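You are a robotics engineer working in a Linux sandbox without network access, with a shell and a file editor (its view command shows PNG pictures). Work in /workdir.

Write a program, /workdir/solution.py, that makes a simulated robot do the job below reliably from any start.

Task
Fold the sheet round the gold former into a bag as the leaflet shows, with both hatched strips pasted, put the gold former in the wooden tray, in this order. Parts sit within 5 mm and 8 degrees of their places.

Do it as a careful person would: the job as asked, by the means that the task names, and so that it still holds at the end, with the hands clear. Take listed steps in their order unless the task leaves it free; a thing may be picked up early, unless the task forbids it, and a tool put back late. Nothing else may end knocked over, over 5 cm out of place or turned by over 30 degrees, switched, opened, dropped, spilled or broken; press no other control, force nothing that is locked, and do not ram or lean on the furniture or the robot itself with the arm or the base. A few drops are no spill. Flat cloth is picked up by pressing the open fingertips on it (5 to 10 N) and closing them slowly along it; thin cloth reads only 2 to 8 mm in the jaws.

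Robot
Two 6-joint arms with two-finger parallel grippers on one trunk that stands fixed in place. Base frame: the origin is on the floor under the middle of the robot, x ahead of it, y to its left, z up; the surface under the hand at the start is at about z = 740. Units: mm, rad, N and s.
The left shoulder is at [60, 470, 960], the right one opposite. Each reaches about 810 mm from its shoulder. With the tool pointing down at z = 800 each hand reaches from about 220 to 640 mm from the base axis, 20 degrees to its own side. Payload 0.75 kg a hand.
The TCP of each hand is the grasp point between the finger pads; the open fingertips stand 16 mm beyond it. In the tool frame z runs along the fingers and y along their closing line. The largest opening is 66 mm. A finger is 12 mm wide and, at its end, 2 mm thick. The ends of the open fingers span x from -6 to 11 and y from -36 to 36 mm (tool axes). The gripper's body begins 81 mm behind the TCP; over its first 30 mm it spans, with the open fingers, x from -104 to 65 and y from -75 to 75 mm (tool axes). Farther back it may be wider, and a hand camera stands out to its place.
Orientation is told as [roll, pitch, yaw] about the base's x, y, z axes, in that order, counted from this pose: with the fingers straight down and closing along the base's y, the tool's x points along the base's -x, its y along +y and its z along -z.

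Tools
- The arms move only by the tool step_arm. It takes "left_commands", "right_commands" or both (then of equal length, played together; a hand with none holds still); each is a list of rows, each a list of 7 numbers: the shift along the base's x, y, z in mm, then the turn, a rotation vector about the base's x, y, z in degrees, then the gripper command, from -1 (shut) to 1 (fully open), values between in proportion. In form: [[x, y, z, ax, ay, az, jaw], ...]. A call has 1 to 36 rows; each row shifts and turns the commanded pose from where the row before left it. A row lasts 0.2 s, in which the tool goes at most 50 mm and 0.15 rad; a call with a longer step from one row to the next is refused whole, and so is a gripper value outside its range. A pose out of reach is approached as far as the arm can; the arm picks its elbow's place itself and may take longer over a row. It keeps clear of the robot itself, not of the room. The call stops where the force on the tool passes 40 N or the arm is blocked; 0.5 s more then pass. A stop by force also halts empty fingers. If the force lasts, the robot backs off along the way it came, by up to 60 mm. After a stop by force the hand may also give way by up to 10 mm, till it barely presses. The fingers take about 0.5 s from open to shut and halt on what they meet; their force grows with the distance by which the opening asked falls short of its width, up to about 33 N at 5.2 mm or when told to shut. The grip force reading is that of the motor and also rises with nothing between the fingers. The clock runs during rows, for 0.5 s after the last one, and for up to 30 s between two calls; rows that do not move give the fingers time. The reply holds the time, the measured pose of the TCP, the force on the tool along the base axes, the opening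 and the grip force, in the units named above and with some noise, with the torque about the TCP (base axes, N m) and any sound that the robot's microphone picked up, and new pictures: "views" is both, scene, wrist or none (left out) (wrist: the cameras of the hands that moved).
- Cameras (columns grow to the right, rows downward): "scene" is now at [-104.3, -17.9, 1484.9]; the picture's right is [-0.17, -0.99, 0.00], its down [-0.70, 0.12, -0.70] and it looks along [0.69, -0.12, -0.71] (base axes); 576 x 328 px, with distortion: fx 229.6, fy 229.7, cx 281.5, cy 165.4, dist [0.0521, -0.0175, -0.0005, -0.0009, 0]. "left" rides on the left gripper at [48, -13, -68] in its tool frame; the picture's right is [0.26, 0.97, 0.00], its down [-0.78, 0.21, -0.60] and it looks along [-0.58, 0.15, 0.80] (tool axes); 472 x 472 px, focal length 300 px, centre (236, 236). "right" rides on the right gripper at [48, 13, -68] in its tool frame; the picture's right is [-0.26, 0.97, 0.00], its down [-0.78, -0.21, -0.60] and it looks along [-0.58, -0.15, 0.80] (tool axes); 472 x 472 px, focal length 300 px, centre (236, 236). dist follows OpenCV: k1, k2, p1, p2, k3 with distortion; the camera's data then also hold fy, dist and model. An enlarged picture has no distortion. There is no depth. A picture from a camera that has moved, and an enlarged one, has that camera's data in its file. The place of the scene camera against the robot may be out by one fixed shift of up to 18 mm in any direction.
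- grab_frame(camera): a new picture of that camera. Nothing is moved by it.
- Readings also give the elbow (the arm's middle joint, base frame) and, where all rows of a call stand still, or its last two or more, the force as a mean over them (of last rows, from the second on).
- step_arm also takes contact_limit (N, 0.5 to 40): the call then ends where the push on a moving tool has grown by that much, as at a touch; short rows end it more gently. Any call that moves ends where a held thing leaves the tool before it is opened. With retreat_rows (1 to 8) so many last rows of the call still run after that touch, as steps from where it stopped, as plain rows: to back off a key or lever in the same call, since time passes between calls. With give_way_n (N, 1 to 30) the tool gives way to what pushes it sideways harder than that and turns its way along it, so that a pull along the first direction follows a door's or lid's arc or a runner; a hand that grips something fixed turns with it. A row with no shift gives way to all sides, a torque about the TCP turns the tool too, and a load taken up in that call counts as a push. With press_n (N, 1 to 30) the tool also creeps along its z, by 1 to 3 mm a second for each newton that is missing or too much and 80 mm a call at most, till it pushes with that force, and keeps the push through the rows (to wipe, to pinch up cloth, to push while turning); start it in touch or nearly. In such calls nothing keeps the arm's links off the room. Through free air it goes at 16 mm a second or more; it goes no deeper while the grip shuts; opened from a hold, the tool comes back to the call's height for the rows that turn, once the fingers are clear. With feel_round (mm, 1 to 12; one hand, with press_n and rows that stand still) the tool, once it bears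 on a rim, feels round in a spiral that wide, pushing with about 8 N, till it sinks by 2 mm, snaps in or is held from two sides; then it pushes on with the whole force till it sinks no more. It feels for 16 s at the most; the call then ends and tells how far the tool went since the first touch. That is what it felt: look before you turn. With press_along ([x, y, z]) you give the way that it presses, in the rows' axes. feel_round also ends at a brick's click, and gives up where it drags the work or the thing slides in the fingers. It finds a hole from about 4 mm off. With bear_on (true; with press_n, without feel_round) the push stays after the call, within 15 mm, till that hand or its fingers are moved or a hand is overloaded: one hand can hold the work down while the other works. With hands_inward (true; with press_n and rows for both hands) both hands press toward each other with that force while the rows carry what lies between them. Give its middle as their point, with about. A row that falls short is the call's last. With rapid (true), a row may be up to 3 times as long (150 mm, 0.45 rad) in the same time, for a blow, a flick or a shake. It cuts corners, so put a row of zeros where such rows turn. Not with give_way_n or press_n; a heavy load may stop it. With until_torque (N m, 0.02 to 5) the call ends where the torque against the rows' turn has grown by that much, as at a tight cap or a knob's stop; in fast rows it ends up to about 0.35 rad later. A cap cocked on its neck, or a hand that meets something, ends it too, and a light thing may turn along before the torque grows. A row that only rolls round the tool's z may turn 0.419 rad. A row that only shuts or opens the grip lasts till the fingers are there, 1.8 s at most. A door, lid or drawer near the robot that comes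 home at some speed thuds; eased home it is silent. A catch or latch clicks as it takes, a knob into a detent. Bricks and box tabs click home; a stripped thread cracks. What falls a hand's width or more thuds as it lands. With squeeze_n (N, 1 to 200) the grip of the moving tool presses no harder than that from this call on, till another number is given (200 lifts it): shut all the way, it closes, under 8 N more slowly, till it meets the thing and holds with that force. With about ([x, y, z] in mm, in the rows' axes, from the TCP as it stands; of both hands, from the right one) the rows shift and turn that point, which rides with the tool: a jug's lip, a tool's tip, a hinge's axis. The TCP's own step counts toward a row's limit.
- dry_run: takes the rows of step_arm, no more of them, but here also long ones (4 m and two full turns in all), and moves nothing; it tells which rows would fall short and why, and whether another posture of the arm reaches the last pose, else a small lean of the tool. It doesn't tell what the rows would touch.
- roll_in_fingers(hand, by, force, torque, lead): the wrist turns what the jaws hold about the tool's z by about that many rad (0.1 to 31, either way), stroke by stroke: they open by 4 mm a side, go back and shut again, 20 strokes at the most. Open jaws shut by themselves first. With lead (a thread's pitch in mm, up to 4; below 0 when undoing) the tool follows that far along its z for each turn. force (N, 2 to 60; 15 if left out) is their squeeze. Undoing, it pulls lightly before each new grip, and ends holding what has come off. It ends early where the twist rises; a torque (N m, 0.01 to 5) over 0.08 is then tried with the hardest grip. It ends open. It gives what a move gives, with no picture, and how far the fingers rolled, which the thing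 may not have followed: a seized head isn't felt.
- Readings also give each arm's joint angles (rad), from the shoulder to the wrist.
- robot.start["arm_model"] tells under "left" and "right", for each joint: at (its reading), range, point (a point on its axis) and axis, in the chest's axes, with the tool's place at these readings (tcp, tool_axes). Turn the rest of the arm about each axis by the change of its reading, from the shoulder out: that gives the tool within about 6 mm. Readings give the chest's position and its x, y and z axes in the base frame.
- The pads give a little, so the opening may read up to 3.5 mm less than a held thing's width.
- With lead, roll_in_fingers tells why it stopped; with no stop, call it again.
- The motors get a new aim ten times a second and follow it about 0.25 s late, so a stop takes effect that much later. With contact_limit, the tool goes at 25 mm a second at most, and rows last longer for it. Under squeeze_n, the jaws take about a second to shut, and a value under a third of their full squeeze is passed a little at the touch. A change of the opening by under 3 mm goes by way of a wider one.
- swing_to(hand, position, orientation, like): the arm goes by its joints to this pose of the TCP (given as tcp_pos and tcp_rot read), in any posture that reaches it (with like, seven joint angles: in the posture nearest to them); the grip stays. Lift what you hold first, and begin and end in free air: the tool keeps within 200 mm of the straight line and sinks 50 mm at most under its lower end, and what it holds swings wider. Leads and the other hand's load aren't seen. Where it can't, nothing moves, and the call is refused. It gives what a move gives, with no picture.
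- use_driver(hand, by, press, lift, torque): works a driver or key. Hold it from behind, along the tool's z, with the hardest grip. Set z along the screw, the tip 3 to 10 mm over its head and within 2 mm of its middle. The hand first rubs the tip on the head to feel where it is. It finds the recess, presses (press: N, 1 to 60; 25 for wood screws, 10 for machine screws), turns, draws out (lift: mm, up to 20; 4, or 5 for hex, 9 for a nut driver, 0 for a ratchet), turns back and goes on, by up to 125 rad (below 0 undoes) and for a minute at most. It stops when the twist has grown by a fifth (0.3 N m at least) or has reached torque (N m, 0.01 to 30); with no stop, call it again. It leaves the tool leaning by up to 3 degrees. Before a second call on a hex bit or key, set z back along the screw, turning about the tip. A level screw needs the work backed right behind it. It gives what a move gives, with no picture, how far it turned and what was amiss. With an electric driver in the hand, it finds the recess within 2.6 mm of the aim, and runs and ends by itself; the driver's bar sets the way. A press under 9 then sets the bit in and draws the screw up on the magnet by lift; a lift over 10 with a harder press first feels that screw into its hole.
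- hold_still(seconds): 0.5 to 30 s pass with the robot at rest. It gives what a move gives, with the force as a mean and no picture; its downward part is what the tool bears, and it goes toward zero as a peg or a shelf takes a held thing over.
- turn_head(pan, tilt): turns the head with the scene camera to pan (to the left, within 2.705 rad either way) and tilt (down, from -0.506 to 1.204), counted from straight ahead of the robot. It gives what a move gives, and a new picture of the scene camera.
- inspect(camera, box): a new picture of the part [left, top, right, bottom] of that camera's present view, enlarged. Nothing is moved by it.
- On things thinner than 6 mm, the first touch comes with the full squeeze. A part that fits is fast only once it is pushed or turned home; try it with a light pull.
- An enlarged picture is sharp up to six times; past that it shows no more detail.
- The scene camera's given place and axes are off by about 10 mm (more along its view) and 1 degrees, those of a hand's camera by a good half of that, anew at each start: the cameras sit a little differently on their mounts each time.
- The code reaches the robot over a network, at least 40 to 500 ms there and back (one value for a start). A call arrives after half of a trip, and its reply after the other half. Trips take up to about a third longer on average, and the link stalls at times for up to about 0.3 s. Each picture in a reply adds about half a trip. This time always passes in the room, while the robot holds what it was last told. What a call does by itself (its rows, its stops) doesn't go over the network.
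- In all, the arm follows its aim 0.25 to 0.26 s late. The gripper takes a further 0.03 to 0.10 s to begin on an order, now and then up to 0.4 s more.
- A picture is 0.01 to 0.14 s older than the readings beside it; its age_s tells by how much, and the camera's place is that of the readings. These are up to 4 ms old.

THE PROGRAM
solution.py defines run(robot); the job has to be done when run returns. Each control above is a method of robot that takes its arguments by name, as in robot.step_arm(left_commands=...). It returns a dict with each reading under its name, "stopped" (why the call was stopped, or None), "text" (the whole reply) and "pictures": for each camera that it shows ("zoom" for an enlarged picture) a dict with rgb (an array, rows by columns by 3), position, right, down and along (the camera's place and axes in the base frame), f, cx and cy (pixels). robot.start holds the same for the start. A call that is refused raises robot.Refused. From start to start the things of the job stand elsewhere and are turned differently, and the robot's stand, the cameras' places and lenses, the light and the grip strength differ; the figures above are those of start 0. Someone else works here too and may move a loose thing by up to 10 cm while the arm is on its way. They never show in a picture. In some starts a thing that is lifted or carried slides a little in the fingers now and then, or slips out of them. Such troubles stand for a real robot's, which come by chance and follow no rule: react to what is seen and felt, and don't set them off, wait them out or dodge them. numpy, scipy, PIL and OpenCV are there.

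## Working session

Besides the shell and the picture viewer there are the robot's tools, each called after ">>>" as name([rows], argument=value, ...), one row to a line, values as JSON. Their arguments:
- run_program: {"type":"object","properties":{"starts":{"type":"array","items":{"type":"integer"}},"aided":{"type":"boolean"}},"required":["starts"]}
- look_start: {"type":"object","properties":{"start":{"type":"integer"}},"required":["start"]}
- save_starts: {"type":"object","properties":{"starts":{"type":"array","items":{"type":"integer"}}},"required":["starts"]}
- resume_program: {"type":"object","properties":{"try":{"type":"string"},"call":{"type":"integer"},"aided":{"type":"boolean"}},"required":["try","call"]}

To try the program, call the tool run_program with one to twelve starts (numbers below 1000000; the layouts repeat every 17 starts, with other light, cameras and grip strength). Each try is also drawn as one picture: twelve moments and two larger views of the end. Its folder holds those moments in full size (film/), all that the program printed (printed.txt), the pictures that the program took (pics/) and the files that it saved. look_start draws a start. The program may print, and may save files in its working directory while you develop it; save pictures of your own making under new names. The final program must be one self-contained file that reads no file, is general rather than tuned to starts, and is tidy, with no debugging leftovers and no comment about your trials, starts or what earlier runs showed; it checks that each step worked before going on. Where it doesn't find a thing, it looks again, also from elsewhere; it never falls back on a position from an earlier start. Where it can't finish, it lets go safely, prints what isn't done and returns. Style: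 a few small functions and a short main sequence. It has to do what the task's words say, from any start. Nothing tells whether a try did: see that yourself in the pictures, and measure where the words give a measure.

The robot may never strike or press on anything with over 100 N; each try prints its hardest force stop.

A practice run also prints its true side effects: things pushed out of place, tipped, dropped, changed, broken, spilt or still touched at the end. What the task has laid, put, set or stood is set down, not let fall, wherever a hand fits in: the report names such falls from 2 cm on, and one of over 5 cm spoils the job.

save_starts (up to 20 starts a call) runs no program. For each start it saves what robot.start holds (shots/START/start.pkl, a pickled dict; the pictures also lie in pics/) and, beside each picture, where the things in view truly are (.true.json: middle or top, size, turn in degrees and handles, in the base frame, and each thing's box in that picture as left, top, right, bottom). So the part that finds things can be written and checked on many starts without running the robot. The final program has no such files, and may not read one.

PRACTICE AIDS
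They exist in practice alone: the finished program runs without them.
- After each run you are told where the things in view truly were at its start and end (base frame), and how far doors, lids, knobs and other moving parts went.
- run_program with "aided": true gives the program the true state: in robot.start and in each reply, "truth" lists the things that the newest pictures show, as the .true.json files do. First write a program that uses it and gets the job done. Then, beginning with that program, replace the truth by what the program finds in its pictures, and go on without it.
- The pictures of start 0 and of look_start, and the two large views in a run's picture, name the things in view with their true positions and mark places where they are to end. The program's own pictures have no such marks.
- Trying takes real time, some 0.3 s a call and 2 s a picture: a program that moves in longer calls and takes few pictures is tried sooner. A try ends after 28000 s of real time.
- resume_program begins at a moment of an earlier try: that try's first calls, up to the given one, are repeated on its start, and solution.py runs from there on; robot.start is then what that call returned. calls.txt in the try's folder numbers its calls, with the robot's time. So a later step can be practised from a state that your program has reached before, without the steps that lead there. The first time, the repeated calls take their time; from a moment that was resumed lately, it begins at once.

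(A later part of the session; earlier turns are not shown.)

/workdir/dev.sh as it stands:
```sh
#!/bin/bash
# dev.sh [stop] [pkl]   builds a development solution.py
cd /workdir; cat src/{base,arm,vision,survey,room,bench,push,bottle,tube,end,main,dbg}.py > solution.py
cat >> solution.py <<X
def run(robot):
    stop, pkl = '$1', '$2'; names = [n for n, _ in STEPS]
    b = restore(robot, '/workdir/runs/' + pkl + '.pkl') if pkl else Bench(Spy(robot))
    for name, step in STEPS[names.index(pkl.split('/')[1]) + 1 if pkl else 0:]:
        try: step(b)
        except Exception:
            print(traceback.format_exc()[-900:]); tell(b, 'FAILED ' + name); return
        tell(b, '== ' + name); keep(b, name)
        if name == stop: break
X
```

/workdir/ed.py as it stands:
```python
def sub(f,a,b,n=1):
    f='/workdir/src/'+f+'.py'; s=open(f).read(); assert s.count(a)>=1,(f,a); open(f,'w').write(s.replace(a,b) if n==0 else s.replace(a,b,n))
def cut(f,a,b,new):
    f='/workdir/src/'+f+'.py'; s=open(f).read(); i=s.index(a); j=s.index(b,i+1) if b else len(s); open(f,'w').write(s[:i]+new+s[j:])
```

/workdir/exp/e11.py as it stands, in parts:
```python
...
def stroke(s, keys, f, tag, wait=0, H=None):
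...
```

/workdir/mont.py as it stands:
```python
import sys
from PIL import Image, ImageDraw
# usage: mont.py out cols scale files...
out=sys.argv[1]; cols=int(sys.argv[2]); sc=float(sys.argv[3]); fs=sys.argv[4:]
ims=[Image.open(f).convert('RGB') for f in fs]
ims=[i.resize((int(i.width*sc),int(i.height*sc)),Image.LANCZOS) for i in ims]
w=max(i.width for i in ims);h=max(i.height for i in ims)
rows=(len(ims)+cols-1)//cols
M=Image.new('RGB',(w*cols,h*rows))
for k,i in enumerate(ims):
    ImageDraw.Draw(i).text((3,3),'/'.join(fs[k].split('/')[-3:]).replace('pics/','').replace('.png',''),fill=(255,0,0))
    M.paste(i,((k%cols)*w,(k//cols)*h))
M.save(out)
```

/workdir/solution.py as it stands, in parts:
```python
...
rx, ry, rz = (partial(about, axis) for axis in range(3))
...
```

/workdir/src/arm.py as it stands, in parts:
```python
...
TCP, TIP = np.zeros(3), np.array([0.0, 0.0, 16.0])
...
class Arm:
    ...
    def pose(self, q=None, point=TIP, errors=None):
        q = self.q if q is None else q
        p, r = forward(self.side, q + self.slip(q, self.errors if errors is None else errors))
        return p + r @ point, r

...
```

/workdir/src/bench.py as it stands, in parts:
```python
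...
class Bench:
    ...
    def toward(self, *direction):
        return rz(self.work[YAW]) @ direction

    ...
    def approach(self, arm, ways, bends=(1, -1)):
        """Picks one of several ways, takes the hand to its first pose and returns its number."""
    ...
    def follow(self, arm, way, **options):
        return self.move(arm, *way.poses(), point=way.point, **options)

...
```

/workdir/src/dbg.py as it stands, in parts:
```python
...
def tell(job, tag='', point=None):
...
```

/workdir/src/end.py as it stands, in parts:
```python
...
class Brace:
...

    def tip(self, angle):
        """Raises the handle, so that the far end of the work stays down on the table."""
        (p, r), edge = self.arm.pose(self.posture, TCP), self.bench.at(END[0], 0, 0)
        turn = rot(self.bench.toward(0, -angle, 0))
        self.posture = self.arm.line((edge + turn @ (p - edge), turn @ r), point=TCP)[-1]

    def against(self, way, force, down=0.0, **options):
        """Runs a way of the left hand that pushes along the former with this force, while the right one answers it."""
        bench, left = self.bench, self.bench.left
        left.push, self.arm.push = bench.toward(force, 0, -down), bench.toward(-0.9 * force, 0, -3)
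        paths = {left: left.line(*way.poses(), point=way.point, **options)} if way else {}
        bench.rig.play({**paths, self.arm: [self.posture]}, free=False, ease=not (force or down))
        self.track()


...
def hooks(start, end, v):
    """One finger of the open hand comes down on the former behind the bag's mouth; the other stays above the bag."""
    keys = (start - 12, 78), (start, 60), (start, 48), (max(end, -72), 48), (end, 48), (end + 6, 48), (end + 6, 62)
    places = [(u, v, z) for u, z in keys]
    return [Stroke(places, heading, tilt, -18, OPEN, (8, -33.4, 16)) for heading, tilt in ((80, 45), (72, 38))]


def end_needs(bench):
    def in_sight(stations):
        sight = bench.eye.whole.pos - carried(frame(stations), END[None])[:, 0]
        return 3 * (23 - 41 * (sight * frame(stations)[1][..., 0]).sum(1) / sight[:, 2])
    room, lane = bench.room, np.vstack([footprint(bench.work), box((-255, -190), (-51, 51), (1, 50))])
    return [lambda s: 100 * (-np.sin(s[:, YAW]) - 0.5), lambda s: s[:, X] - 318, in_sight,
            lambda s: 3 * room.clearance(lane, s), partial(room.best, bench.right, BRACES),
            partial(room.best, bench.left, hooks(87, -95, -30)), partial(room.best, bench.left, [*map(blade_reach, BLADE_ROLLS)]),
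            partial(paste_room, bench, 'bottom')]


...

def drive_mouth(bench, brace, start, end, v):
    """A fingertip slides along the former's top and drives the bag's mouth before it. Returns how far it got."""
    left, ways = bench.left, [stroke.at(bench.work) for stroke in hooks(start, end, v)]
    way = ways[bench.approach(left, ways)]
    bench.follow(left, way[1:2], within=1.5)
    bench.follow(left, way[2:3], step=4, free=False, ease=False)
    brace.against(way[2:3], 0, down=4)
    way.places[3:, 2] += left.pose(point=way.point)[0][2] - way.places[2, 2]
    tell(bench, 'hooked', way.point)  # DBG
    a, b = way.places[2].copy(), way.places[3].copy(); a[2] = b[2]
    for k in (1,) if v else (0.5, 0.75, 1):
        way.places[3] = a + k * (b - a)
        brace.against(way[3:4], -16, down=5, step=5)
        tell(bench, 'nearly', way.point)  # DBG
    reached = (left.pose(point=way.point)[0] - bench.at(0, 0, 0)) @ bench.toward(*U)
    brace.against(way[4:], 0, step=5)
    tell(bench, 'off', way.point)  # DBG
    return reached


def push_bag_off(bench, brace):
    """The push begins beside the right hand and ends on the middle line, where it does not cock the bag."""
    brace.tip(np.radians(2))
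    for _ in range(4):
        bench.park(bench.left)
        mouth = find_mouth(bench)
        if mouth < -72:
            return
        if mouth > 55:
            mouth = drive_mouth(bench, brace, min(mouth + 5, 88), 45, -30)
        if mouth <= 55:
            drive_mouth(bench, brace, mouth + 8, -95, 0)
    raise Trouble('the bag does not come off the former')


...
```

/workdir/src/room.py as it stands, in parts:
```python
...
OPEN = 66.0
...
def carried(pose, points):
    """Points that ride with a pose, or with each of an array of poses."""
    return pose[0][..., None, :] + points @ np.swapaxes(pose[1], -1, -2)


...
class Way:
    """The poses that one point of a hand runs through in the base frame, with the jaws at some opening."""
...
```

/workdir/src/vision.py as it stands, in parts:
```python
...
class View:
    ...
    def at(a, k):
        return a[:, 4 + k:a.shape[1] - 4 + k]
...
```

```bash
cd /workdir && cut -c1-220 runs/045_start0/printed.txt | tail -22; tail -32 runs/045_start0/solution.py | cut -c1-200; python mont.py m.png 2 1 runs/054_start2/v*_T*.jpg
```

```text
regrip t=520 LS=91 LB=90 RS=91 RB=90 LT=-0 RT=89 LP=89 RP=89 B=90 | sheet [414.0, 68.0, 741.0] -79.0 t0 | former [420.0, 36.0, 765.0] -79.0 t0 (call 182)
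tilted t=522 LS=91 LB=90 RS=91 RB=90 LT=-0 RT=89 LP=89 RP=89 B=90 | sheet [415.0, 67.0, 748.0] -79.0 t5 | former [421.0, 37.0, 776.0] -79.0 t5 (call 184)
[88.6  0.6 51.5] [-10.5  -7.3   6.9]
hooked t=541 LS=91 LB=90 RS=91 RB=90 LT=-0 RT=89 LP=89 RP=89 B=90 | sheet [416.0, 67.0, 749.0] -79.0 t6 | former [422.0, 37.0, 776.0] -79.0 t6 (call 191)
drawn t=542 LS=91 LB=90 RS=91 RB=90 LT=-0 RT=89 LP=89 RP=89 B=90 | sheet [414.0, 63.0, 748.0] -79.0 t5 | former [420.0, 33.0, 775.0] -79.0 t5 (call 193)
[89.3 -1.6 49.8] [-7.8 -5.2  6.3] [-7.2  8.3 -8.3]
drawn t=544 LS=91 LB=90 RS=91 RB=90 LT=-0 RT=89 LP=89 RP=89 B=90 | sheet [411.0, 55.0, 748.0] -79.0 t6 | former [417.0, 23.0, 776.0] -79.0 t6 (call 195)
[92.6 -5.3 50.1] [ 1.2 -2.9  4.6] [-13.7  12.4  -9.5]
drawn t=547 LS=91 LB=90 RS=91 RB=90 LT=-0 RT=89 LP=89 RP=89 B=90 | sheet [413.0, 56.0, 749.0] -79.0 t6 | former [432.0, -41.0, 783.0] -79.0 t6 (call 197)
[92.2 -3.7 50.4] [ 1.8 -1.6  5. ] [-12.   10.4 -11.2]
drawn t=549 LS=91 LB=90 RS=91 RB=90 LT=-0 RT=89 LP=89 RP=89 B=90 | sheet [412.0, 54.0, 749.0] -79.0 t6 | former [442.0, -98.0, 789.0] -79.0 t6 (call 199)
[93.3 -4.8 50.6] [ 1.6 -3.8  5.6] [-11.9  11.9 -10.2]
drawn t=552 LS=91 LB=90 RS=91 RB=90 LT=-0 RT=89 LP=89 RP=89 B=90 | sheet [419.0, 26.0, 749.0] -79.0 t6 | former [451.0, -137.0, 793.0] -79.0 t7 (call 201)
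[92.2 -1.3 50.5] [ 3.3 -1.   5.5] [-7.   6.9 -9.8]
free t=554 LS=91 LB=90 RS=91 RB=90 LT=-0 RT=89 LP=89 RP=89 B=90 | sheet [423.0, 21.0, 750.0] -79.0 t7 | former [454.0, -142.0, 794.0] -79.0 t7 (call 203)
    for k in np.linspace(0, 1, 5):
        s.work[:3] = a + (np.array(b) - a) * k; ps.append((s.at(*loc) + 3 * Z, rz(s.work[2]) @ rl))
    s.move(R, *ps, (ps[-1][0] - 3 * Z, ps[-1][1]), point=TCP, free=False); s.H = R.aim
def loc(s, p): return (p - s.at(0, 0, 0)) @ rz(s.work[YAW])
def upd(s, tag):
    tell(s, tag, 330, END)
    if s.robot.truth: s.work = true_work(s)
def dab(s, keys, f, tag, wait=0):
    L, R = s.left, s.right; u = rz(s.work[YAW])[:, 0]; ps = blade(s, keys)
    s.move(L, *ps, point=BL, step=5, free=False, ease=False)
    L.push = f * u - 2 * Z; R.push = -0.9 * f * u - 3 * Z
    try: s.rig.play({L: L.line((ps[-1][0] + 2 * u, ps[-1][1]), point=BL), R: [s.H]}, free=False, ease=False)
    except Trouble as e: print(e)
    if wait: s.robot.hold_still(seconds=wait)
    upd(s, tag + ' in'); print('   ', f, loc(s, L.pose(point=BL)[0]), L.force @ rz(s.work[YAW]), R.force @ rz(s.work[YAW]), loc(s, R.pose(point=s.endR)[0]))
    L.push = 0 * Z; R.push = -3 * Z
    s.rig.play({L: L.line((ps[-1][0] - 22 * u, ps[-1][1]), point=BL), R: [s.H]}, free=False); upd(s, tag + ' out')
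def run(robot):
    s = restore(robot, '/workdir/runs/042_start0/closed.pkl'); L = s.left; R = s.right; R.push = 0 * Z
    s.grip(R, 50); s.park(R)
    ps = s.approach(R, [[(s.at(126, 0, z), s.hand(180, 33, 180)) for z in (80, 27)]], 55, TCP); s.move(R, ps[0], point=TCP, within=1.5); s.grip(R, 0); upd(s, 'regrip')
    p, r = R.pose(point=TCP); rear = s.at(-80, 0, 0); F = rz(s.work[YAW]); pl = (p - rear) @ F; rl = F.T @ r
    def held(o, F): return (o + F @ pl, F @ rl)
    F1 = F @ ry(-np.radians(6)); s.move(R, held(rear, F1), point=TCP, free=False); tell(s, 'tilted', 500)
    p, r = R.pose(point=TCP); F2 = r @ rl.T; o = p - F2 @ pl; at = lambda u, v, z: o + F2 @ [u + 80, v, z]
    HK = np.array([8., 0, 16]); h = s.hand(-15, 35); L.jaw = 0
    s.move(L, *blade(s, [(-135, 30, 120)]), point=BL); s.rig.play({L: swing(L.aim, L.solve(at(40, 0, 110), h, HK))})
    s.move(L, (at(86.5, 0, 62), h), point=HK, within=1.5); s.move(L, (at(86.5, 0, 49), h), point=HK, step=4, free=False, ease=False)
    L.push = -2 * Z; s.move(L, (at(86.5, 0, 48), h), point=HK, free=False, ease=False, views='wrist'); print((L.pose(point=HK)[0] - at(0, 0, 0)) @ F2, L.force @ F); tell(s, 'hooked', 400, (80, 0, 50))
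    for d in (8, 25, 90, 150, 185):
        s.move(R, held(rear + d * F1[:, 0], F1), point=TCP, free=False, ease=False); tell(s, 'drawn', 500, (80, 0, 50)); print((L.pose(point=HK)[0] - at(0, 0, 0)) @ F2, L.force @ F, R.force @ F)
    L.push = 0 * Z; s.move(L, (at(86.5, 0, 92), h), point=HK); tell(s, 'free', 600)
```

View /workdir/m.png

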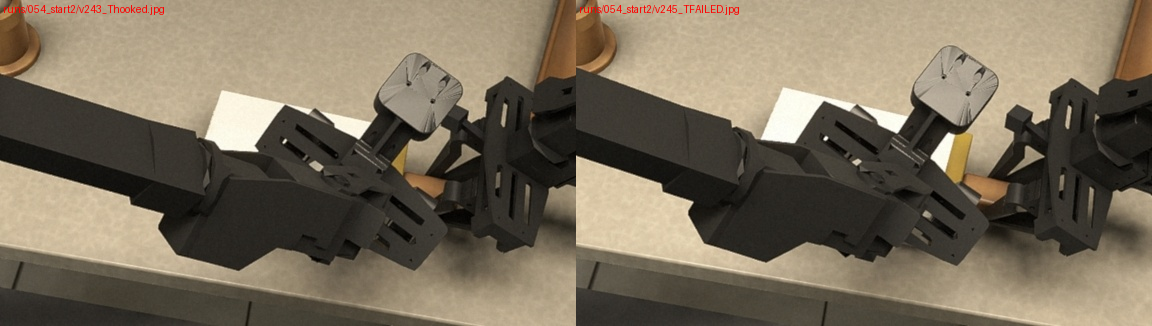

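```bash
cd /workdir && cat > e.py <<'EOF'
from ed import *
cut('end','    way.places[3:, 2] +=','    reached = ','''    way.places[2:, 2] += left.pose(point=way.point)[0][2] - way.places[2, 2]
    way.places[3:, 2] -= (start - max(end, -72)) * np.radians(2)
    force = 6
    for place in np.linspace(way.places[2], way.places[3], 2 + int(start - end) // 18)[1:]:
        way.places[3] = place
        brace.against(way[3:4], -force, down=4, step=4)
        force = np.clip(-brace.arm.force @ bench.toward(*U), 5, 18)
        F = rz(bench.work[YAW]); print((left.pose(point=way.point)[0] - bench.at(0, 0, 0)) @ F, carried(brace.arm.pose(point=TCP), brace.marks)[:, 2] - 765, left.force @ F, brace.arm.force @ F, bench.work[:2])
    tell(bench, 'nearly', way.point)  # DBG
''')
sub('end',"-18, OPEN","-12, OPEN")
EOF
python e.py; ./dev.sh "" 050_start2/closed
```

```text
(no output)
```

>>> resume_program(try="050_start2", call=235, aided=true)

```text
start 2: the program ran to its end; ended at 781 s after 66 calls; force stops 0; side effects: bg former is still touched; picture: runs/055_start2/film.png
truly, at the start (base frame, mm): white scored sheet middle [440.0, 115.0, 740.0], turned 129.0 degrees; gold former middle [415.0, 93.0, 765.0], turned 129.0 degrees; tray top [557.0, -287.0, 745.0], turned -103.0 degrees; white scored sheet right back flap middle [358.0, 214.0, 760.0], turned to 6.4 degrees (shut 90.0, open 0.0); white scored sheet right side flap middle [392.0, 172.0, 746.0], turned to 11.4 degrees (shut 90.0, open 0.0); white scored sheet right point flap middle [434.0, 274.0, 759.0], turned to -0.0 degrees (shut 90.0, open 0.0); paste bottle middle [480.0, 330.0, 821.0], turned -90.0 degrees; white scored sheet right tuck flap middle [464.0, 231.0, 746.0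], turned to -0.0 degrees (shut 90.0, open 0.0); white scored sheet left side flap middle [487.0, 56.0, 745.0], turned to 11.4 degrees (shut 90.0, open 0.0); white scored sheet bottom flap middle [520.0, 180.0, 748.0], turned to 19.9 degrees (shut 90.0, open 0.0); white scored sheet left back flap middle [521.0, 15.0, 760.0], turned to 6.4 degrees (shut 90.0, open 0.0); white scored sheet left tuck flap middle [559.0, 116.0, 745.0], turned to -0.0 degrees (shut 90.0, open 0.0); white scored sheet left point flap middle [595.0, 78.0, 759.0], turned to -0.0 degrees (shut 90.0, open 0.0); wooden tray middle [557.0, -287.0, 750.0], turned -103.0 degrees
truly, at the end (base frame, mm): gold former middle [371.0, -9.0, 770.0], turned 176.0 degrees; white scored sheet left back flap middle [402.0, 172.0, 792.0], turned to 89.2 degrees (shut 90.0, open 0.0); white scored sheet right back flap middle [364.0, 175.0, 794.0], turned to 90.9 degrees (shut 90.0, open 0.0); white scored sheet right side flap middle [334.0, 176.0, 768.0], turned to 90.0 degrees (shut 90.0, open 0.0); paste bottle middle [482.0, 330.0, 821.0], turned -91.0 degrees; wooden tray middle [557.0, -287.0, 750.0], turned -103.0 degrees; leaflet middle [806.0, 61.0, 873.0], turned -101.0 degrees
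truly, parts that move: white scored sheet right back flap turns from 90 (shut) to 0 (open) degrees: 6.4 at the start, 6.4 to 90.9 on the way, 90.9 at the end; white scored sheet right side flap turns from 90 (shut) to 0 (open) degrees: 11.4 at the start, 11.4 to 90 on the way, 90 at the end; white scored sheet right point flap turns from 90 (shut) to 0 (open) degrees: -0 at the start, -0 to -0 on the way, -0 at the end; white scored sheet right tuck flap turns from 90 (shut) to 0 (open) degrees: -0 at the start, -0 to -0 on the way, -0 at the end; white scored sheet left side flap turns from 90 (shut) to 0 (open) degrees: 11.4 at the start, 11.4 to 91.6 on the way, 91.6 at the end; white scored sheet bottom flap turns from 90 (shut) to 0 (open) degrees: 19.9 at the start, 19.9 to 90.5 on the way, 90.5 at the end; white scored sheet left back flap turns from 90 (shut) to 0 (open) degrees: 6.4 at the start, 6.4 to 89.2 on the way, 89.2 at the end; white scored sheet left tuck flap turns from 90 (shut) to 0 (open) degrees: -0 at the start, -0 to -0 on the way, -0 at the end
5.8   3.   -2.5] (261)
off t=693 LS=92 LB=89 RS=90 RB=91 B=90 | sheet [-41.    2.1   1. ] -2 t0 | former [-7.1 -2.4  8. ] 1 t0 tip [-79.6  -0.6  65.9] F [ 3.2  2.8 -2.7] [-2.9  2.1 -0.7] (263)
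   mouth -57
[-59.9   1.1  53.4] [-3.5  4.6] [13.5  6.3 -4. ] [-5.1 -1.2 -0.9] [374.   15.9]
[-60.8   1.2  53.9] [-2.9  5. ] [16.2  4.2 -5.3] [-7.3 -1.2 -2.7] [371.2  17.9]
[-64.7   1.2  53.4] [-3.5  4.8] [21.   4.5 -6.4] [-9.5 -1.1 -2.9] [369.1  19.6]
nearly t=718 LS=92 LB=89 RS=90 RB=91 B=90 | sheet [-40.2   8.8   1. ] -3 t0 | former [-6.8 -2.   4. ] 0 t1 tip [-64.7   1.2  53.4] F [21.   4.5 -6.4] [-9.5 -1.1 -2.9] (273)
off t=722 LS=92 LB=89 RS=90 RB=91 B=90 | sheet [-41.9   1.8   1. ] -2 t0 | former [-7.1 -2.7  8. ] 1 t1 tip [-86.    0.8  70.3] F [ 3.6  3.3 -0.1] [-2.4  2.1 -0.7] (275)
   mouth -64
[-65.9   0.3  52.6] [-4.2  4.7] [12.2  4.7 -4.9] [-5.5  1.3 -1.3] [375.4  14.9]
[-66.4   0.4  53.1] [-3.7  4.8] [14.6  4.9 -4.7] [-5.8  1.  -1.6] [373.3  16.6]
[-66.7   0.2  53.9] [-2.9  5.2] [17.8  3.9 -5.4] [-11.2   1.7  -2.2] [371.8  18.3]
nearly t=746 LS=92 LB=89 RS=90 RB=91 B=90 | sheet [-41.3   6.    1. ] -2 t0 | former [-7.1 -2.7  4. ] 1 t1 tip [-66.7   0.2  53.9] F [17.8  3.9 -5.4] [-11.2   1.7  -2.2] (285)
off t=750 LS=92 LB=89 RS=90 RB=91 B=90 | sheet [-41.5   1.5   1. ] -2 t0 | former [-6.6 -2.8  9. ] 1 t1 tip [-84.5   0.8  70.2] F [ 3.9  2.7 -1.9] [-2.5  2.6 -2. ] (287)
   mouth -65
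[-67.1   1.4  52.6] [-4.3  4.6] [13.5  4.5 -6.1] [-6.6  2.  -0.9] [373.4  15.3]
[-67.6   1.5  53.4] [-3.3  4.8] [16.9  6.2 -5.2] [-9.5  0.9 -0.9] [372.6  16.4]
[-71.1   1.5  53.3] [-3.9  4.6] [18.2  3.6 -5.5] [-7.9 -2.3 -2.6] [371.2  17.3]
nearly t=776 LS=92 LB=89 RS=90 RB=91 B=90 | sheet [-42.4   6.5   1. ] -3 t0 | former [-7.1 -3.2  3. ] 0 t1 tip [-71.1   1.5  53.3] F [18.2  3.6 -5.5] [-7.9 -2.3 -2.6] (298)
off t=780 LS=92 LB=89 RS=90 RB=91 B=90 | sheet [-42.1   1.2   1. ] -2 t0 | former [-7.2 -3.1  6. ] 1 t1 tip [-87.1   0.3  69.2] F [ 2.6  1.6 -2. ] [-2.7  1.3 -2.4] (300)
Traceback (most recent call last):
  File "solution.py", line 1786, in run
    try: step(b)
         ~~~~^^^
  File "solution.py", line 1704, in strip_bag
    push_bag_off(bench, bench.brace)
    ~~~~~~~~~~~~^^^^^^^^^^^^^^^^^^^^
  File "solution.py", line 1633, in push_bag_off
    raise Trouble('the bag does not come off the former')
<run_path>.Trouble: the bag does not come off the former

FAILED off t=780 LS=92 LB=89 RS=90 RB=91 B=90 | sheet [-42.1   1.2   1. ] -2 t0 | former [-7.2 -3.1  5. ] 1 t1   (301)
```

```bash
cd /workdir && head -18 runs/055_start2/printed.txt | sed 's/LS=.*B=90//' | cut -c1-200; python mont.py m.png 2 1 runs/055_start2/v263_T*.jpg runs/055_start2/v301_T*.jpg
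```

```text
   mouth 82
[ 79.2 -28.5  52.4] [-9.  1.] [23.1  5.4 -4.4] [-10.9   0.7  -0.2] [371.5  17.5]
[ 75.2 -28.   55.7] [-2.1  4.7] [30.2  6.9 -4.2] [-20.4  -1.2  -3. ] [368.2  24. ]
[ 37.6 -25.8  52.7] [-8.4  1.9] [23.2  4.7 -0.2] [-12.    0.9  -2.3] [373.7  13.3]
nearly t=661  | sheet [-46.2   2.8   1. ] -1 t0 | former [-6.3 -0.   1. ] -1 t0 tip [ 37.6 -25.8  52.7] F [23.2  4.7 -0.2] [-12.    0.9  -2.3] (246)
off t=664  | sheet [-46.9   3.2   1. ] -2 t0 | former [-6.1  0.7  1. ] -1 t1 tip [ 47.7 -27.7  64.1] F [ 4.4  1.9 -1.6] [ 3.8 -4.1 -2.3] (248)
[36.4 -1.3 53.4] [-8.   2.4] [18.4  4.3 -4.2] [-6.2 -2.8 -2. ] [371.8  15.8]
[29.7 -1.7 54. ] [-5.7  3.6] [19.6  3.5 -4.1] [-9.7 -3.1 -2.2] [368.4  19.4]
[14.7 -2.1 54.4] [-3.6  4.3] [22.6  2.3 -3.7] [-14.6   2.8  -2.7] [369.2  20.5]
[-4.9 -1.9 53.9] [-4.5  4.2] [23.4  3.7 -3.7] [-15.2   1.2  -2.4] [371.   18.9]
[-21.3  -2.2  53.8] [-4.7  4. ] [21.8  2.1 -2.4] [-14.    1.7  -3.3] [372.4  17.6]
[-36.1  -2.3  53.4] [-5.  4.] [20.8  3.  -2.9] [-13.4   2.3  -3. ] [372.5  17.1]
[-49.4  -2.2  53.3] [-5.3  4.1] [21.2  2.6 -1.5] [-12.2   0.2  -2.6] [371.9  16.9]
[-59.1  -2.3  53.3] [-3.2  4.7] [22.8  2.7 -3.5] [-15.8   3.   -2.5] [371.3  19. ]
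nearly t=689  | sheet [-40.7   6.3   1. ] -2 t0 | former [-6.5 -2.   4. ] -0 t1 tip [-59.1  -2.3  53.3] F [22.8  2.7 -3.5] [-15.8   3.   -2.5] (261)
off t=693  | sheet [-41.    2.1   1. ] -2 t0 | former [-7.1 -2.4  8. ] 1 t0 tip [-79.6  -0.6  65.9] F [ 3.2  2.8 -2.7] [-2.9  2.1 -0.7] (263)
   mouth -57
[-59.9   1.1  53.4] [-3.5  4.6] [13.5  6.3 -4. ] [-5.1 -1.2 -0.9] [374.   15.9]
```

View /workdir/m.png

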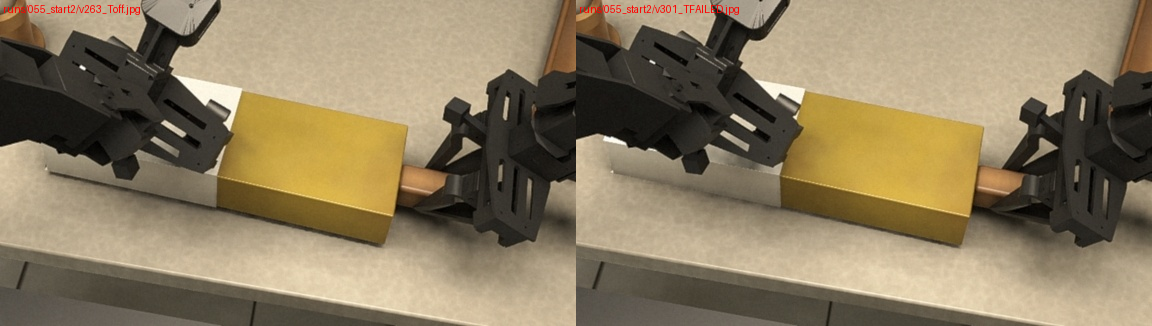

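```bash
cd /workdir
cat > e.py <<'EOF'
from ed import *
cut('end','    def tip(','    def against(','')
sub('end',"    brace.tip(np.radians(2))\n","")
sub('end',"bench.toward(-0.9 * force, 0, -3)","bench.toward(-0.9 * force, 0, -max(down, 3))")
sub('end',"(start, 48), (max(end, -72), 48), (end, 48), (end + 6, 48), (end + 6, 62)","(start, 48), (end - 15, 48)")
cut('end','def drive_mouth','def push_bag_off','''def drive_mouth(bench, brace, start, end, v):
    """A fingertip slides along the former's top and drives the bag's mouth before it. Returns how far it got.

    Both arms are led by the force that the right one feels; else they would rise, and the bag would cock and jam.
    """
    left, ways, u = bench.left, [stroke.at(bench.work) for stroke in hooks(start, end, v)], bench.toward(*U)
    way = ways[bench.approach(left, ways)]
    bench.follow(left, way[1:2], within=1.5)
    bench.follow(left, way[2:3], step=4, free=False, ease=False)
    brace.against(way[2:3], 0, down=4)
    way, force, aim, reached = way[2:3], 8, start, start
    way.places[0, 2] = left.pose(point=way.point)[0][2]
    while reached > end and reached - aim < 30:
        aim, way.places = aim - 12, way.places - 12 * u
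        brace.against(way, -force, down=5, step=4)
        force = np.clip(-brace.arm.force @ u, 3, 16)
        reached = (left.pose(point=way.point)[0] - bench.at(0, 0, 0)) @ u
        F = rz(bench.work[YAW]); print(aim, (left.pose(point=way.point)[0] - bench.at(0, 0, 0)) @ F, carried(brace.arm.pose(point=TCP), brace.marks)[:, 2] - 765, left.force @ F, brace.arm.force @ F)  # DBG
    brace.against(Way(way.places + (reached - aim + 5) * u + [0 * Z, 14 * Z], way.turns[[0, 0]], OPEN, way.point), 0)
    tell(bench, 'off', way.point)  # DBG
    return reached


''')
sub('end',"88), 45, -30)","88), 52, -30)")
sub('end',"mouth + 8, -95, 0","mouth + 8, -86, 0")
sub('end',"hooks(87, -95, -30)","hooks(87, -86, -30)")
EOF
python e.py; ./dev.sh "" 050_start2/closed
```

```text
(no output)
```

>>> resume_program(try="050_start2", call=235, aided=true)

```text
start 2: the program ran to its end; ended at 698 s after 31 calls; force stops 1, the hardest at 40 N; side effects: bg former is still touched; picture: runs/056_start2/film.png
truly, at the start (base frame, mm): white scored sheet middle [440.0, 115.0, 740.0], turned 129.0 degrees; gold former middle [415.0, 93.0, 765.0], turned 129.0 degrees; tray top [557.0, -287.0, 745.0], turned -103.0 degrees; white scored sheet right back flap middle [358.0, 214.0, 760.0], turned to 6.4 degrees (shut 90.0, open 0.0); white scored sheet right side flap middle [392.0, 172.0, 746.0], turned to 11.4 degrees (shut 90.0, open 0.0); white scored sheet right point flap middle [434.0, 274.0, 759.0], turned to -0.0 degrees (shut 90.0, open 0.0); paste bottle middle [480.0, 330.0, 821.0], turned -90.0 degrees; white scored sheet right tuck flap middle [464.0, 231.0, 746.0], turned to -0.0 degrees (shut 90.0, open 0.0); white scored sheet left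 side flap middle [487.0, 56.0, 745.0], turned to 11.4 degrees (shut 90.0, open 0.0); white scored sheet bottom flap middle [520.0, 180.0, 748.0], turned to 19.9 degrees (shut 90.0, open 0.0); white scored sheet left back flap middle [521.0, 15.0, 760.0], turned to 6.4 degrees (shut 90.0, open 0.0); white scored sheet left tuck flap middle [559.0, 116.0, 745.0], turned to -0.0 degrees (shut 90.0, open 0.0); white scored sheet left point flap middle [595.0, 78.0, 759.0], turned to -0.0 degrees (shut 90.0, open 0.0); wooden tray middle [557.0, -287.0, 750.0], turned -103.0 degrees
truly, at the end (base frame, mm): gold former middle [359.0, 0.0, 767.0], turned 177.0 degrees; white scored sheet left back flap middle [387.0, 171.0, 791.0], turned to 89.2 degrees (shut 90.0, open 0.0); white scored sheet right back flap middle [349.0, 173.0, 792.0], turned to 90.9 degrees (shut 90.0, open 0.0); white scored sheet right side flap middle [319.0, 174.0, 767.0], turned to 90.0 degrees (shut 90.0, open 0.0); paste bottle middle [482.0, 330.0, 821.0], turned -91.0 degrees; wooden tray middle [557.0, -287.0, 750.0], turned -103.0 degrees; leaflet middle [806.0, 61.0, 873.0], turned -101.0 degrees
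truly, parts that move: white scored sheet right back flap turns from 90 (shut) to 0 (open) degrees: 6.4 at the start, 6.4 to 90.9 on the way, 90.9 at the end; white scored sheet right side flap turns from 90 (shut) to 0 (open) degrees: 11.4 at the start, 11.4 to 90 on the way, 90 at the end; white scored sheet right point flap turns from 90 (shut) to 0 (open) degrees: -0 at the start, -0 to -0 on the way, -0 at the end; white scored sheet right tuck flap turns from 90 (shut) to 0 (open) degrees: -0 at the start, -0 to -0 on the way, -0 at the end; white scored sheet left side flap turns from 90 (shut) to 0 (open) degrees: 11.4 at the start, 11.4 to 91.6 on the way, 91.6 at the end; white scored sheet bottom flap turns from 90 (shut) to 0 (open) degrees: 19.9 at the start, 19.9 to 90.5 on the way, 90.5 at the end; white scored sheet left back flap turns from 90 (shut) to 0 (open) degrees: 6.4 at the start, 6.4 to 89.2 on the way, 89.2 at the end; white scored sheet left tuck flap turns from 90 (shut) to 0 (open) degrees: -0 at the start, -0 to -0 on the way, -0 at the end
0.2  7.2 -8.2] [-16.   -5.8   0.4]
51 [ 47.6 -27.5  51.7] [-1.3 -0.3] [26.9  7.4 -4.2] [-15.    1.2   2.4]
off t=662 LS=92 LB=89 RS=90 RB=91 B=90 | sheet [-36.5   2.7   2. ] -1 t1 | former [-6.8 -0.2  1. ] -1 t1 tip [ 54.6 -26.3  69.2] F [ 2.4  1.3 -1.3] [ 0.1 -0.5  1.3] (246)
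43.18773423870852 [47.9 -1.1 51.4] [-1.1 -0.5] [23.9  7.1 -5. ] [-9.2 -2.2  2.1]
31.187734238708522 [38.9 -1.7 51.5] [-1.2 -0.4] [23.2  4.9 -4.6] [-11.5  -3.    1.1]
19.187734238708522 [24.1 -2.  51.7] [-0.2 -0.2] [22.5  4.4 -3.7] [-12.6  -1.2   0.7]
7.187734238708522 [12.5 -2.1 51.3] [-1.4 -0.4] [23.8  4.8 -4.8] [-11.7  -2.7   2.3]
-4.812265761291478 [-0.8 -2.  51.6] [-1.  -0.2] [22.7  3.7 -4. ] [-12.4  -1.2   1.1]
-16.812265761291478 [-13.1  -2.   51.5] [-1.3 -0.3] [22.5  2.7 -2.7] [-11.6  -1.1  -0.8]
-28.812265761291478 [-25.1  -2.4  51.3] [-1.4 -0.4] [20.8  3.4 -4.5] [-10.6  -0.9   0.8]
-40.81226576129148 [-35.2  -2.4  51.3] [-1.4 -0.4] [21.5  2.7 -3.8] [-9.4 -0.9  0.8]
-52.81226576129148 [-45.3  -2.9  51.3] [-1.7 -0.3] [19.7  3.4 -5.8] [-9.3 -2.9  1.6]
-64.81226576129148 [-55.9  -2.7  51.2] [-1.6 -0.2] [21.4  2.5 -4.4] [-10.4  -1.9   0.5]
-76.81226576129148 [-61.1  -2.8  53. ] [-0.3  0.5] [27.9  5.  -7.2] [-13.8  -2.8   1.1]
-88.81226576129148 [-61.6  -3.   54.3] [2.8 1.7] [36.5  5.3 -9.3] [-24.1  -3.   -0.4]
STOPPED 265 stopped in row 2 (left hand): the force on the tool passed its limit at 40 N (the readings are from after the stop); the commanded pose is now the measured one
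^^
  File "solution.py", line 1698, in strip_bag
    push_bag_off(bench, bench.brace)
    ~~~~~~~~~~~~^^^^^^^^^^^^^^^^^^^^
  File "solution.py", line 1626, in push_bag_off
    drive_mouth(bench, brace, mouth + 8, -86, 0)
    ~~~~~~~~~~~^^^^^^^^^^^^^^^^^^^^^^^^^^^^^^^^^
  File "solution.py", line 1607, in drive_mouth
    brace.against(way, -force, down=5, step=4)
    ~~~~~~~~~~~~~^^^^^^^^^^^^^^^^^^^^^^^^^^^^^
  File "solution.py", line 1485, in against
    bench.rig.play({**paths, self.arm: [self.posture]}, free=False, ease=not (force or down))
    ~~~~~~~~~~~~~~^^^^^^^^^^^^^^^^^^^^^^^^^^^^^^^^^^^^^^^^^^^^^^^^^^^^^^^^^^^^^^^^^^^^^^^^^^^
  File "solution.py", line 259, in play
    raise Trouble(reply['stopped'])
<run_path>.Trouble: stopped in row 2 (left hand): the force on the tool passed its limit at 40 N (the readings are from after the stop); the commanded pose is now the measured one

FAILED off t=698 LS=92 LB=89 RS=90 RB=91 B=90 | sheet [-27.   12.1   2. ] -2 t1 | former [-7.4 -4.2  2. ] 1 t0   (266)
```

```bash
cd /workdir && cat > e.py <<'EOF'
from ed import *
sub('end',"brace.against(way, -force, down=5, step=4)","brace.against(way, -force, down=np.interp(aim, (-50, 0), (10, 4)), step=4)")
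sub('end',"-max(down, 3))","-3)")
sub('end',"print(aim,","print(round(aim),")
EOF
python e.py; ./dev.sh "" 050_start2/closed
```

```text
(no output)
```

>>> resume_program(try="050_start2", call=235, aided=true)

```text
start 2: the program ran to its end; ended at 763 s after 60 calls; force stops 0; side effects: none; picture: runs/057_start2/film.png
truly, at the start (base frame, mm): white scored sheet middle [440.0, 115.0, 740.0], turned 129.0 degrees; gold former middle [415.0, 93.0, 765.0], turned 129.0 degrees; tray top [557.0, -287.0, 745.0], turned -103.0 degrees; white scored sheet right back flap middle [358.0, 214.0, 760.0], turned to 6.4 degrees (shut 90.0, open 0.0); white scored sheet right side flap middle [392.0, 172.0, 746.0], turned to 11.4 degrees (shut 90.0, open 0.0); white scored sheet right point flap middle [434.0, 274.0, 759.0], turned to -0.0 degrees (shut 90.0, open 0.0); paste bottle middle [480.0, 330.0, 821.0], turned -90.0 degrees; white scored sheet right tuck flap middle [464.0, 231.0, 746.0], turned to -0.0 degrees (shut 90.0, open 0.0); white scored sheet left side flap middle [487.0, 56.0, 745.0], turned to 11.4 degrees (shut 90.0, open 0.0); white scored sheet bottom flap middle [520.0, 180.0, 748.0], turned to 19.9 degrees (shut 90.0, open 0.0); white scored sheet left back flap middle [521.0, 15.0, 760.0], turned to 6.4 degrees (shut 90.0, open 0.0); white scored sheet left tuck flap middle [559.0, 116.0, 745.0], turned to -0.0 degrees (shut 90.0, open 0.0); white scored sheet left point flap middle [595.0, 78.0, 759.0], turned to -0.0 degrees (shut 90.0, open 0.0); wooden tray middle [557.0, -287.0, 750.0], turned -103.0 degrees
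truly, at the end (base frame, mm): white scored sheet middle [366.0, 222.0, 740.0], turned -171.0 degrees; gold former middle [557.0, -287.0, 769.0], turned 76.0 degrees; tray top [557.0, -287.0, 745.0], turned -103.0 degrees; paste bottle middle [482.0, 330.0, 821.0], turned -91.0 degrees; white scored sheet left back flap middle [384.0, 224.0, 790.0], turned to 89.2 degrees (shut 90.0, open 0.0); white scored sheet right back flap middle [347.0, 218.0, 791.0], turned to 90.9 degrees (shut 90.0, open 0.0); white scored sheet left side flap middle [415.0, 228.0, 766.0], turned to 91.6 degrees (shut 90.0, open 0.0); white scored sheet right side flap middle [317.0, 213.0, 766.0], turned to 90.0 degrees (shut 90.0, open 0.0); wooden tray middle [557.0, -287.0, 750.0], turned -103.0 degrees
truly, parts that move: white scored sheet right back flap turns from 90 (shut) to 0 (open) degrees: 6.4 at the start, 6.4 to 90.9 on the way, 90.9 at the end; white scored sheet right side flap turns from 90 (shut) to 0 (open) degrees: 11.4 at the start, 11.4 to 90 on the way, 90 at the end; white scored sheet right point flap turns from 90 (shut) to 0 (open) degrees: -0 at the start, -0 to -0 on the way, -0 at the end; white scored sheet right tuck flap turns from 90 (shut) to 0 (open) degrees: -0 at the start, -0 to -0 on the way, -0 at the end; white scored sheet left side flap turns from 90 (shut) to 0 (open) degrees: 11.4 at the start, 11.4 to 91.6 on the way, 91.6 at the end; white scored sheet bottom flap turns from 90 (shut) to 0 (open) degrees: 19.9 at the start, 19.9 to 90.5 on the way, 90.5 at the end; white scored sheet left back flap turns from 90 (shut) to 0 (open) degrees: 6.4 at the start, 6.4 to 89.2 on the way, 89.2 at the end; white scored sheet left tuck flap turns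 from 90 (shut) to 0 (open) degrees: -0 at the start, -0 to -0 on the way, -0 at the end
   mouth 82
75 [ 79.3 -29.3  51.8] [-1.1 -0.3] [23.1  6.5 -5.3] [-10.   -4.1  -0.1]
63 [ 76.  -28.6  52.6] [1.4 1. ] [30.2  7.9 -7.1] [-16.5  -3.8  -0.1]
51 [ 49.4 -27.6  51.7] [-1.2 -0.2] [26.6  5.7 -4.6] [-13.5  -2.8  -0.3]
off t=663 LS=92 LB=89 RS=90 RB=91 B=90 | sheet [-35.2   2.9   1. ] -1 t1 | former [-6.4 -0.   1. ] -1 t1 tip [ 52.9 -28.3  65.7] F [ 4.9  3.1 -0.2] [ 2.1 -2.8  2.3] (247)
45 [48.6 -1.4 51.9] [-0.4  0. ] [20.1  6.7 -6.6] [-7.9 -4.1  2.2]
33 [42.2 -1.3 51.7] [-0.9  0.1] [22.   4.8 -4.8] [-10.1  -2.2  -0.3]
21 [27.9 -1.8 52.2] [-0.2  0.2] [21.8  4.8 -5.1] [-11.5  -2.1   0.2]
9 [15.  -2.  51.9] [0.5 0.7] [22.2  4.2 -3.4] [-12.6   0.5   0.4]
-3 [ 2.5 -2.3 52.1] [1.2 0.8] [22.5  3.6 -4.2] [-12.2  -0.    0.5]
-15 [-9.8 -2.3 52. ] [0.7 0.7] [22.2  3.  -2.6] [-12.4   0.3  -0.1]
-27 [-22.   -1.9  51.6] [0.4 0.5] [23.   4.  -1.5] [-13.   -0.3  -0.9]
-39 [-32.3  -2.6  51.5] [0.9 0.5] [23.5  4.7 -3.1] [-15.4   0.4  -0.8]
-51 [-46.6  -2.6  51.3] [-0.5 -0.1] [26.4  3.9 -1.2] [-16.6   1.3   0.7]
-63 [-56.4  -2.9  51.1] [-0.5 -0.2] [24.5  2.4 -0.1] [-17.3   1.   -0.1]
-75 [-65.8  -2.8  51.3] [-0.5 -0.2] [25.1  2.3 -1. ] [-16.9   0.2  -0.2]
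-87 [-76.4  -2.6  51.1] [-2.5 -0.6] [27.6  1.9 -2.1] [-15.7  -3.5   0.4]
-99 [-122.    -3.1   39.9] [-4.  -1.1] [ 7.3  3.8 -1.8] [-4.9  0.8  4.7]
off t=700 LS=92 LB=89 RS=90 RB=91 B=90 | sheet [-207.2  -27.9    0. ] 14 t0 | former [-7.2 -2.2  0. ] 1 t1 tip [-118.8   -2.6   66.2] F [-3.2 -2.4  1. ] [ 1.6 -2.3  0.8] (266)
   mouth -77
== off t=718 LS=92 LB=89 RS=90 RB=91 B=90 | sheet [-207.2  -27.9    0. ] 14 t0 | former [-7.1 -3.2 -1. ] 1 t0   (272)
KEPT off call 273 t 719.9
   search tray 0.94 [ 556.2 -295.1  -15. ] fit 0.85 96 [ 556.5 -293.3  -13.5]
   search former 0.9 [373.4  12.1 -90. ] fit 1.0 103 [376.2  15.  -94.6]
   confirm 0.72 73 [ 0.4  0.  -0.2]
lifted t=737 LS=92 LB=89 RS=90 RB=91 B=90 | sheet [-207.2  -27.9    0. ] 14 t0 | former [-8.2 -2.3 32. ] 1 t0   (284)
over t=750 LS=92 LB=89 RS=90 RB=91 B=90 | sheet [-207.2  -27.9    0. ] 14 t0 | former [251.4 204.2  32. ] 81 t0   (289)
down t=754 LS=92 LB=89 RS=90 RB=91 B=90 | sheet [-207.2  -27.9    0. ] 14 t0 | former [250.3 205.1   4. ] 81 t0   (291)
== tray t=761 LS=92 LB=89 RS=90 RB=91 B=90 | sheet [-207.2  -27.9    0. ] 14 t0 | former [250.3 205.1   4. ] 81 t0   (294)
KEPT tray call 295 t 762.6
```

View /workdir/runs/057_start2/film.png

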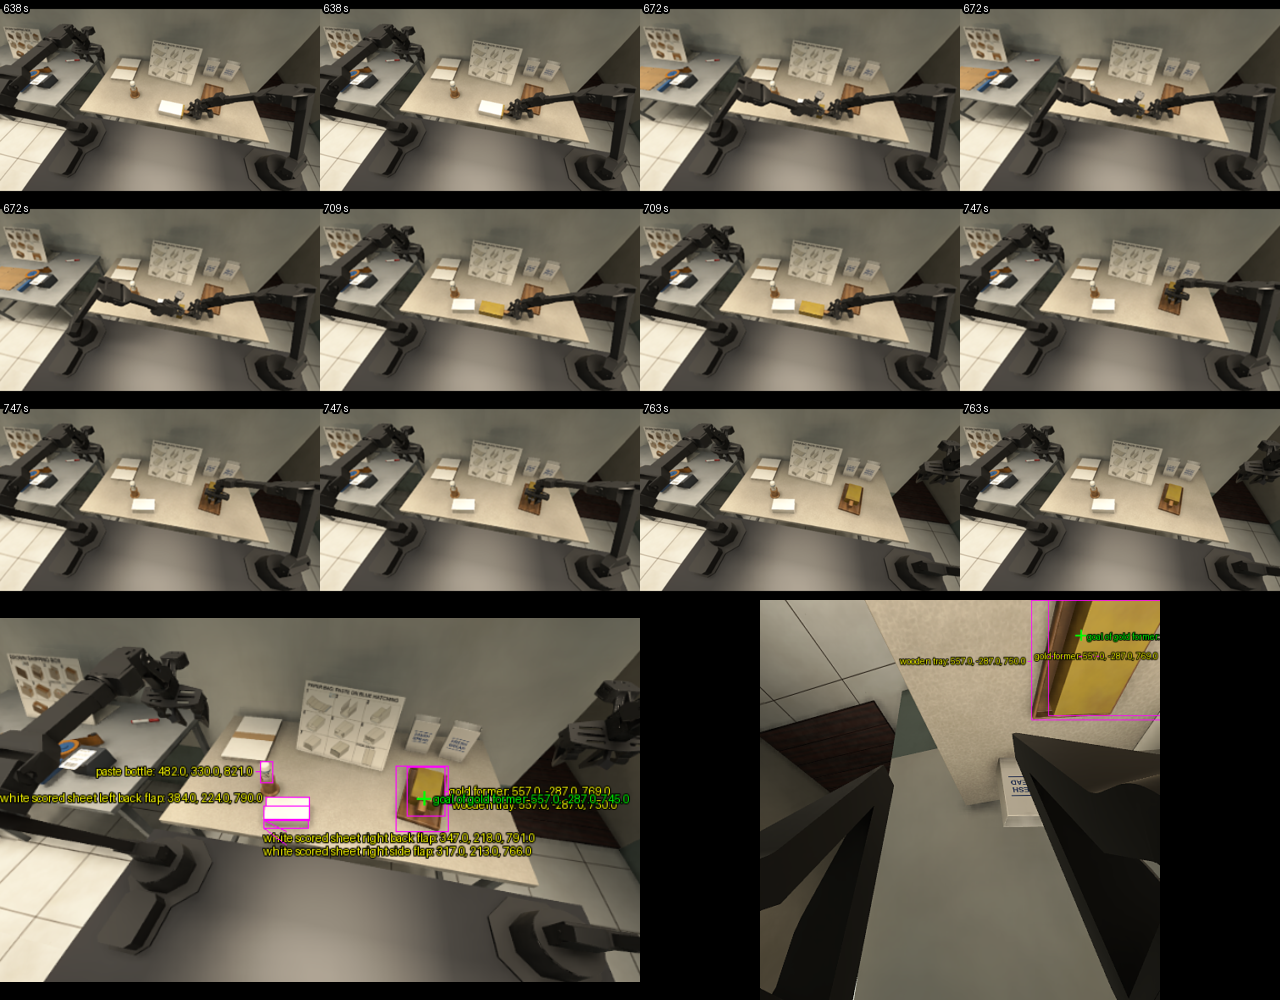

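```bash
cd /workdir; cp -r src src_057
```

```text
(no output)
```

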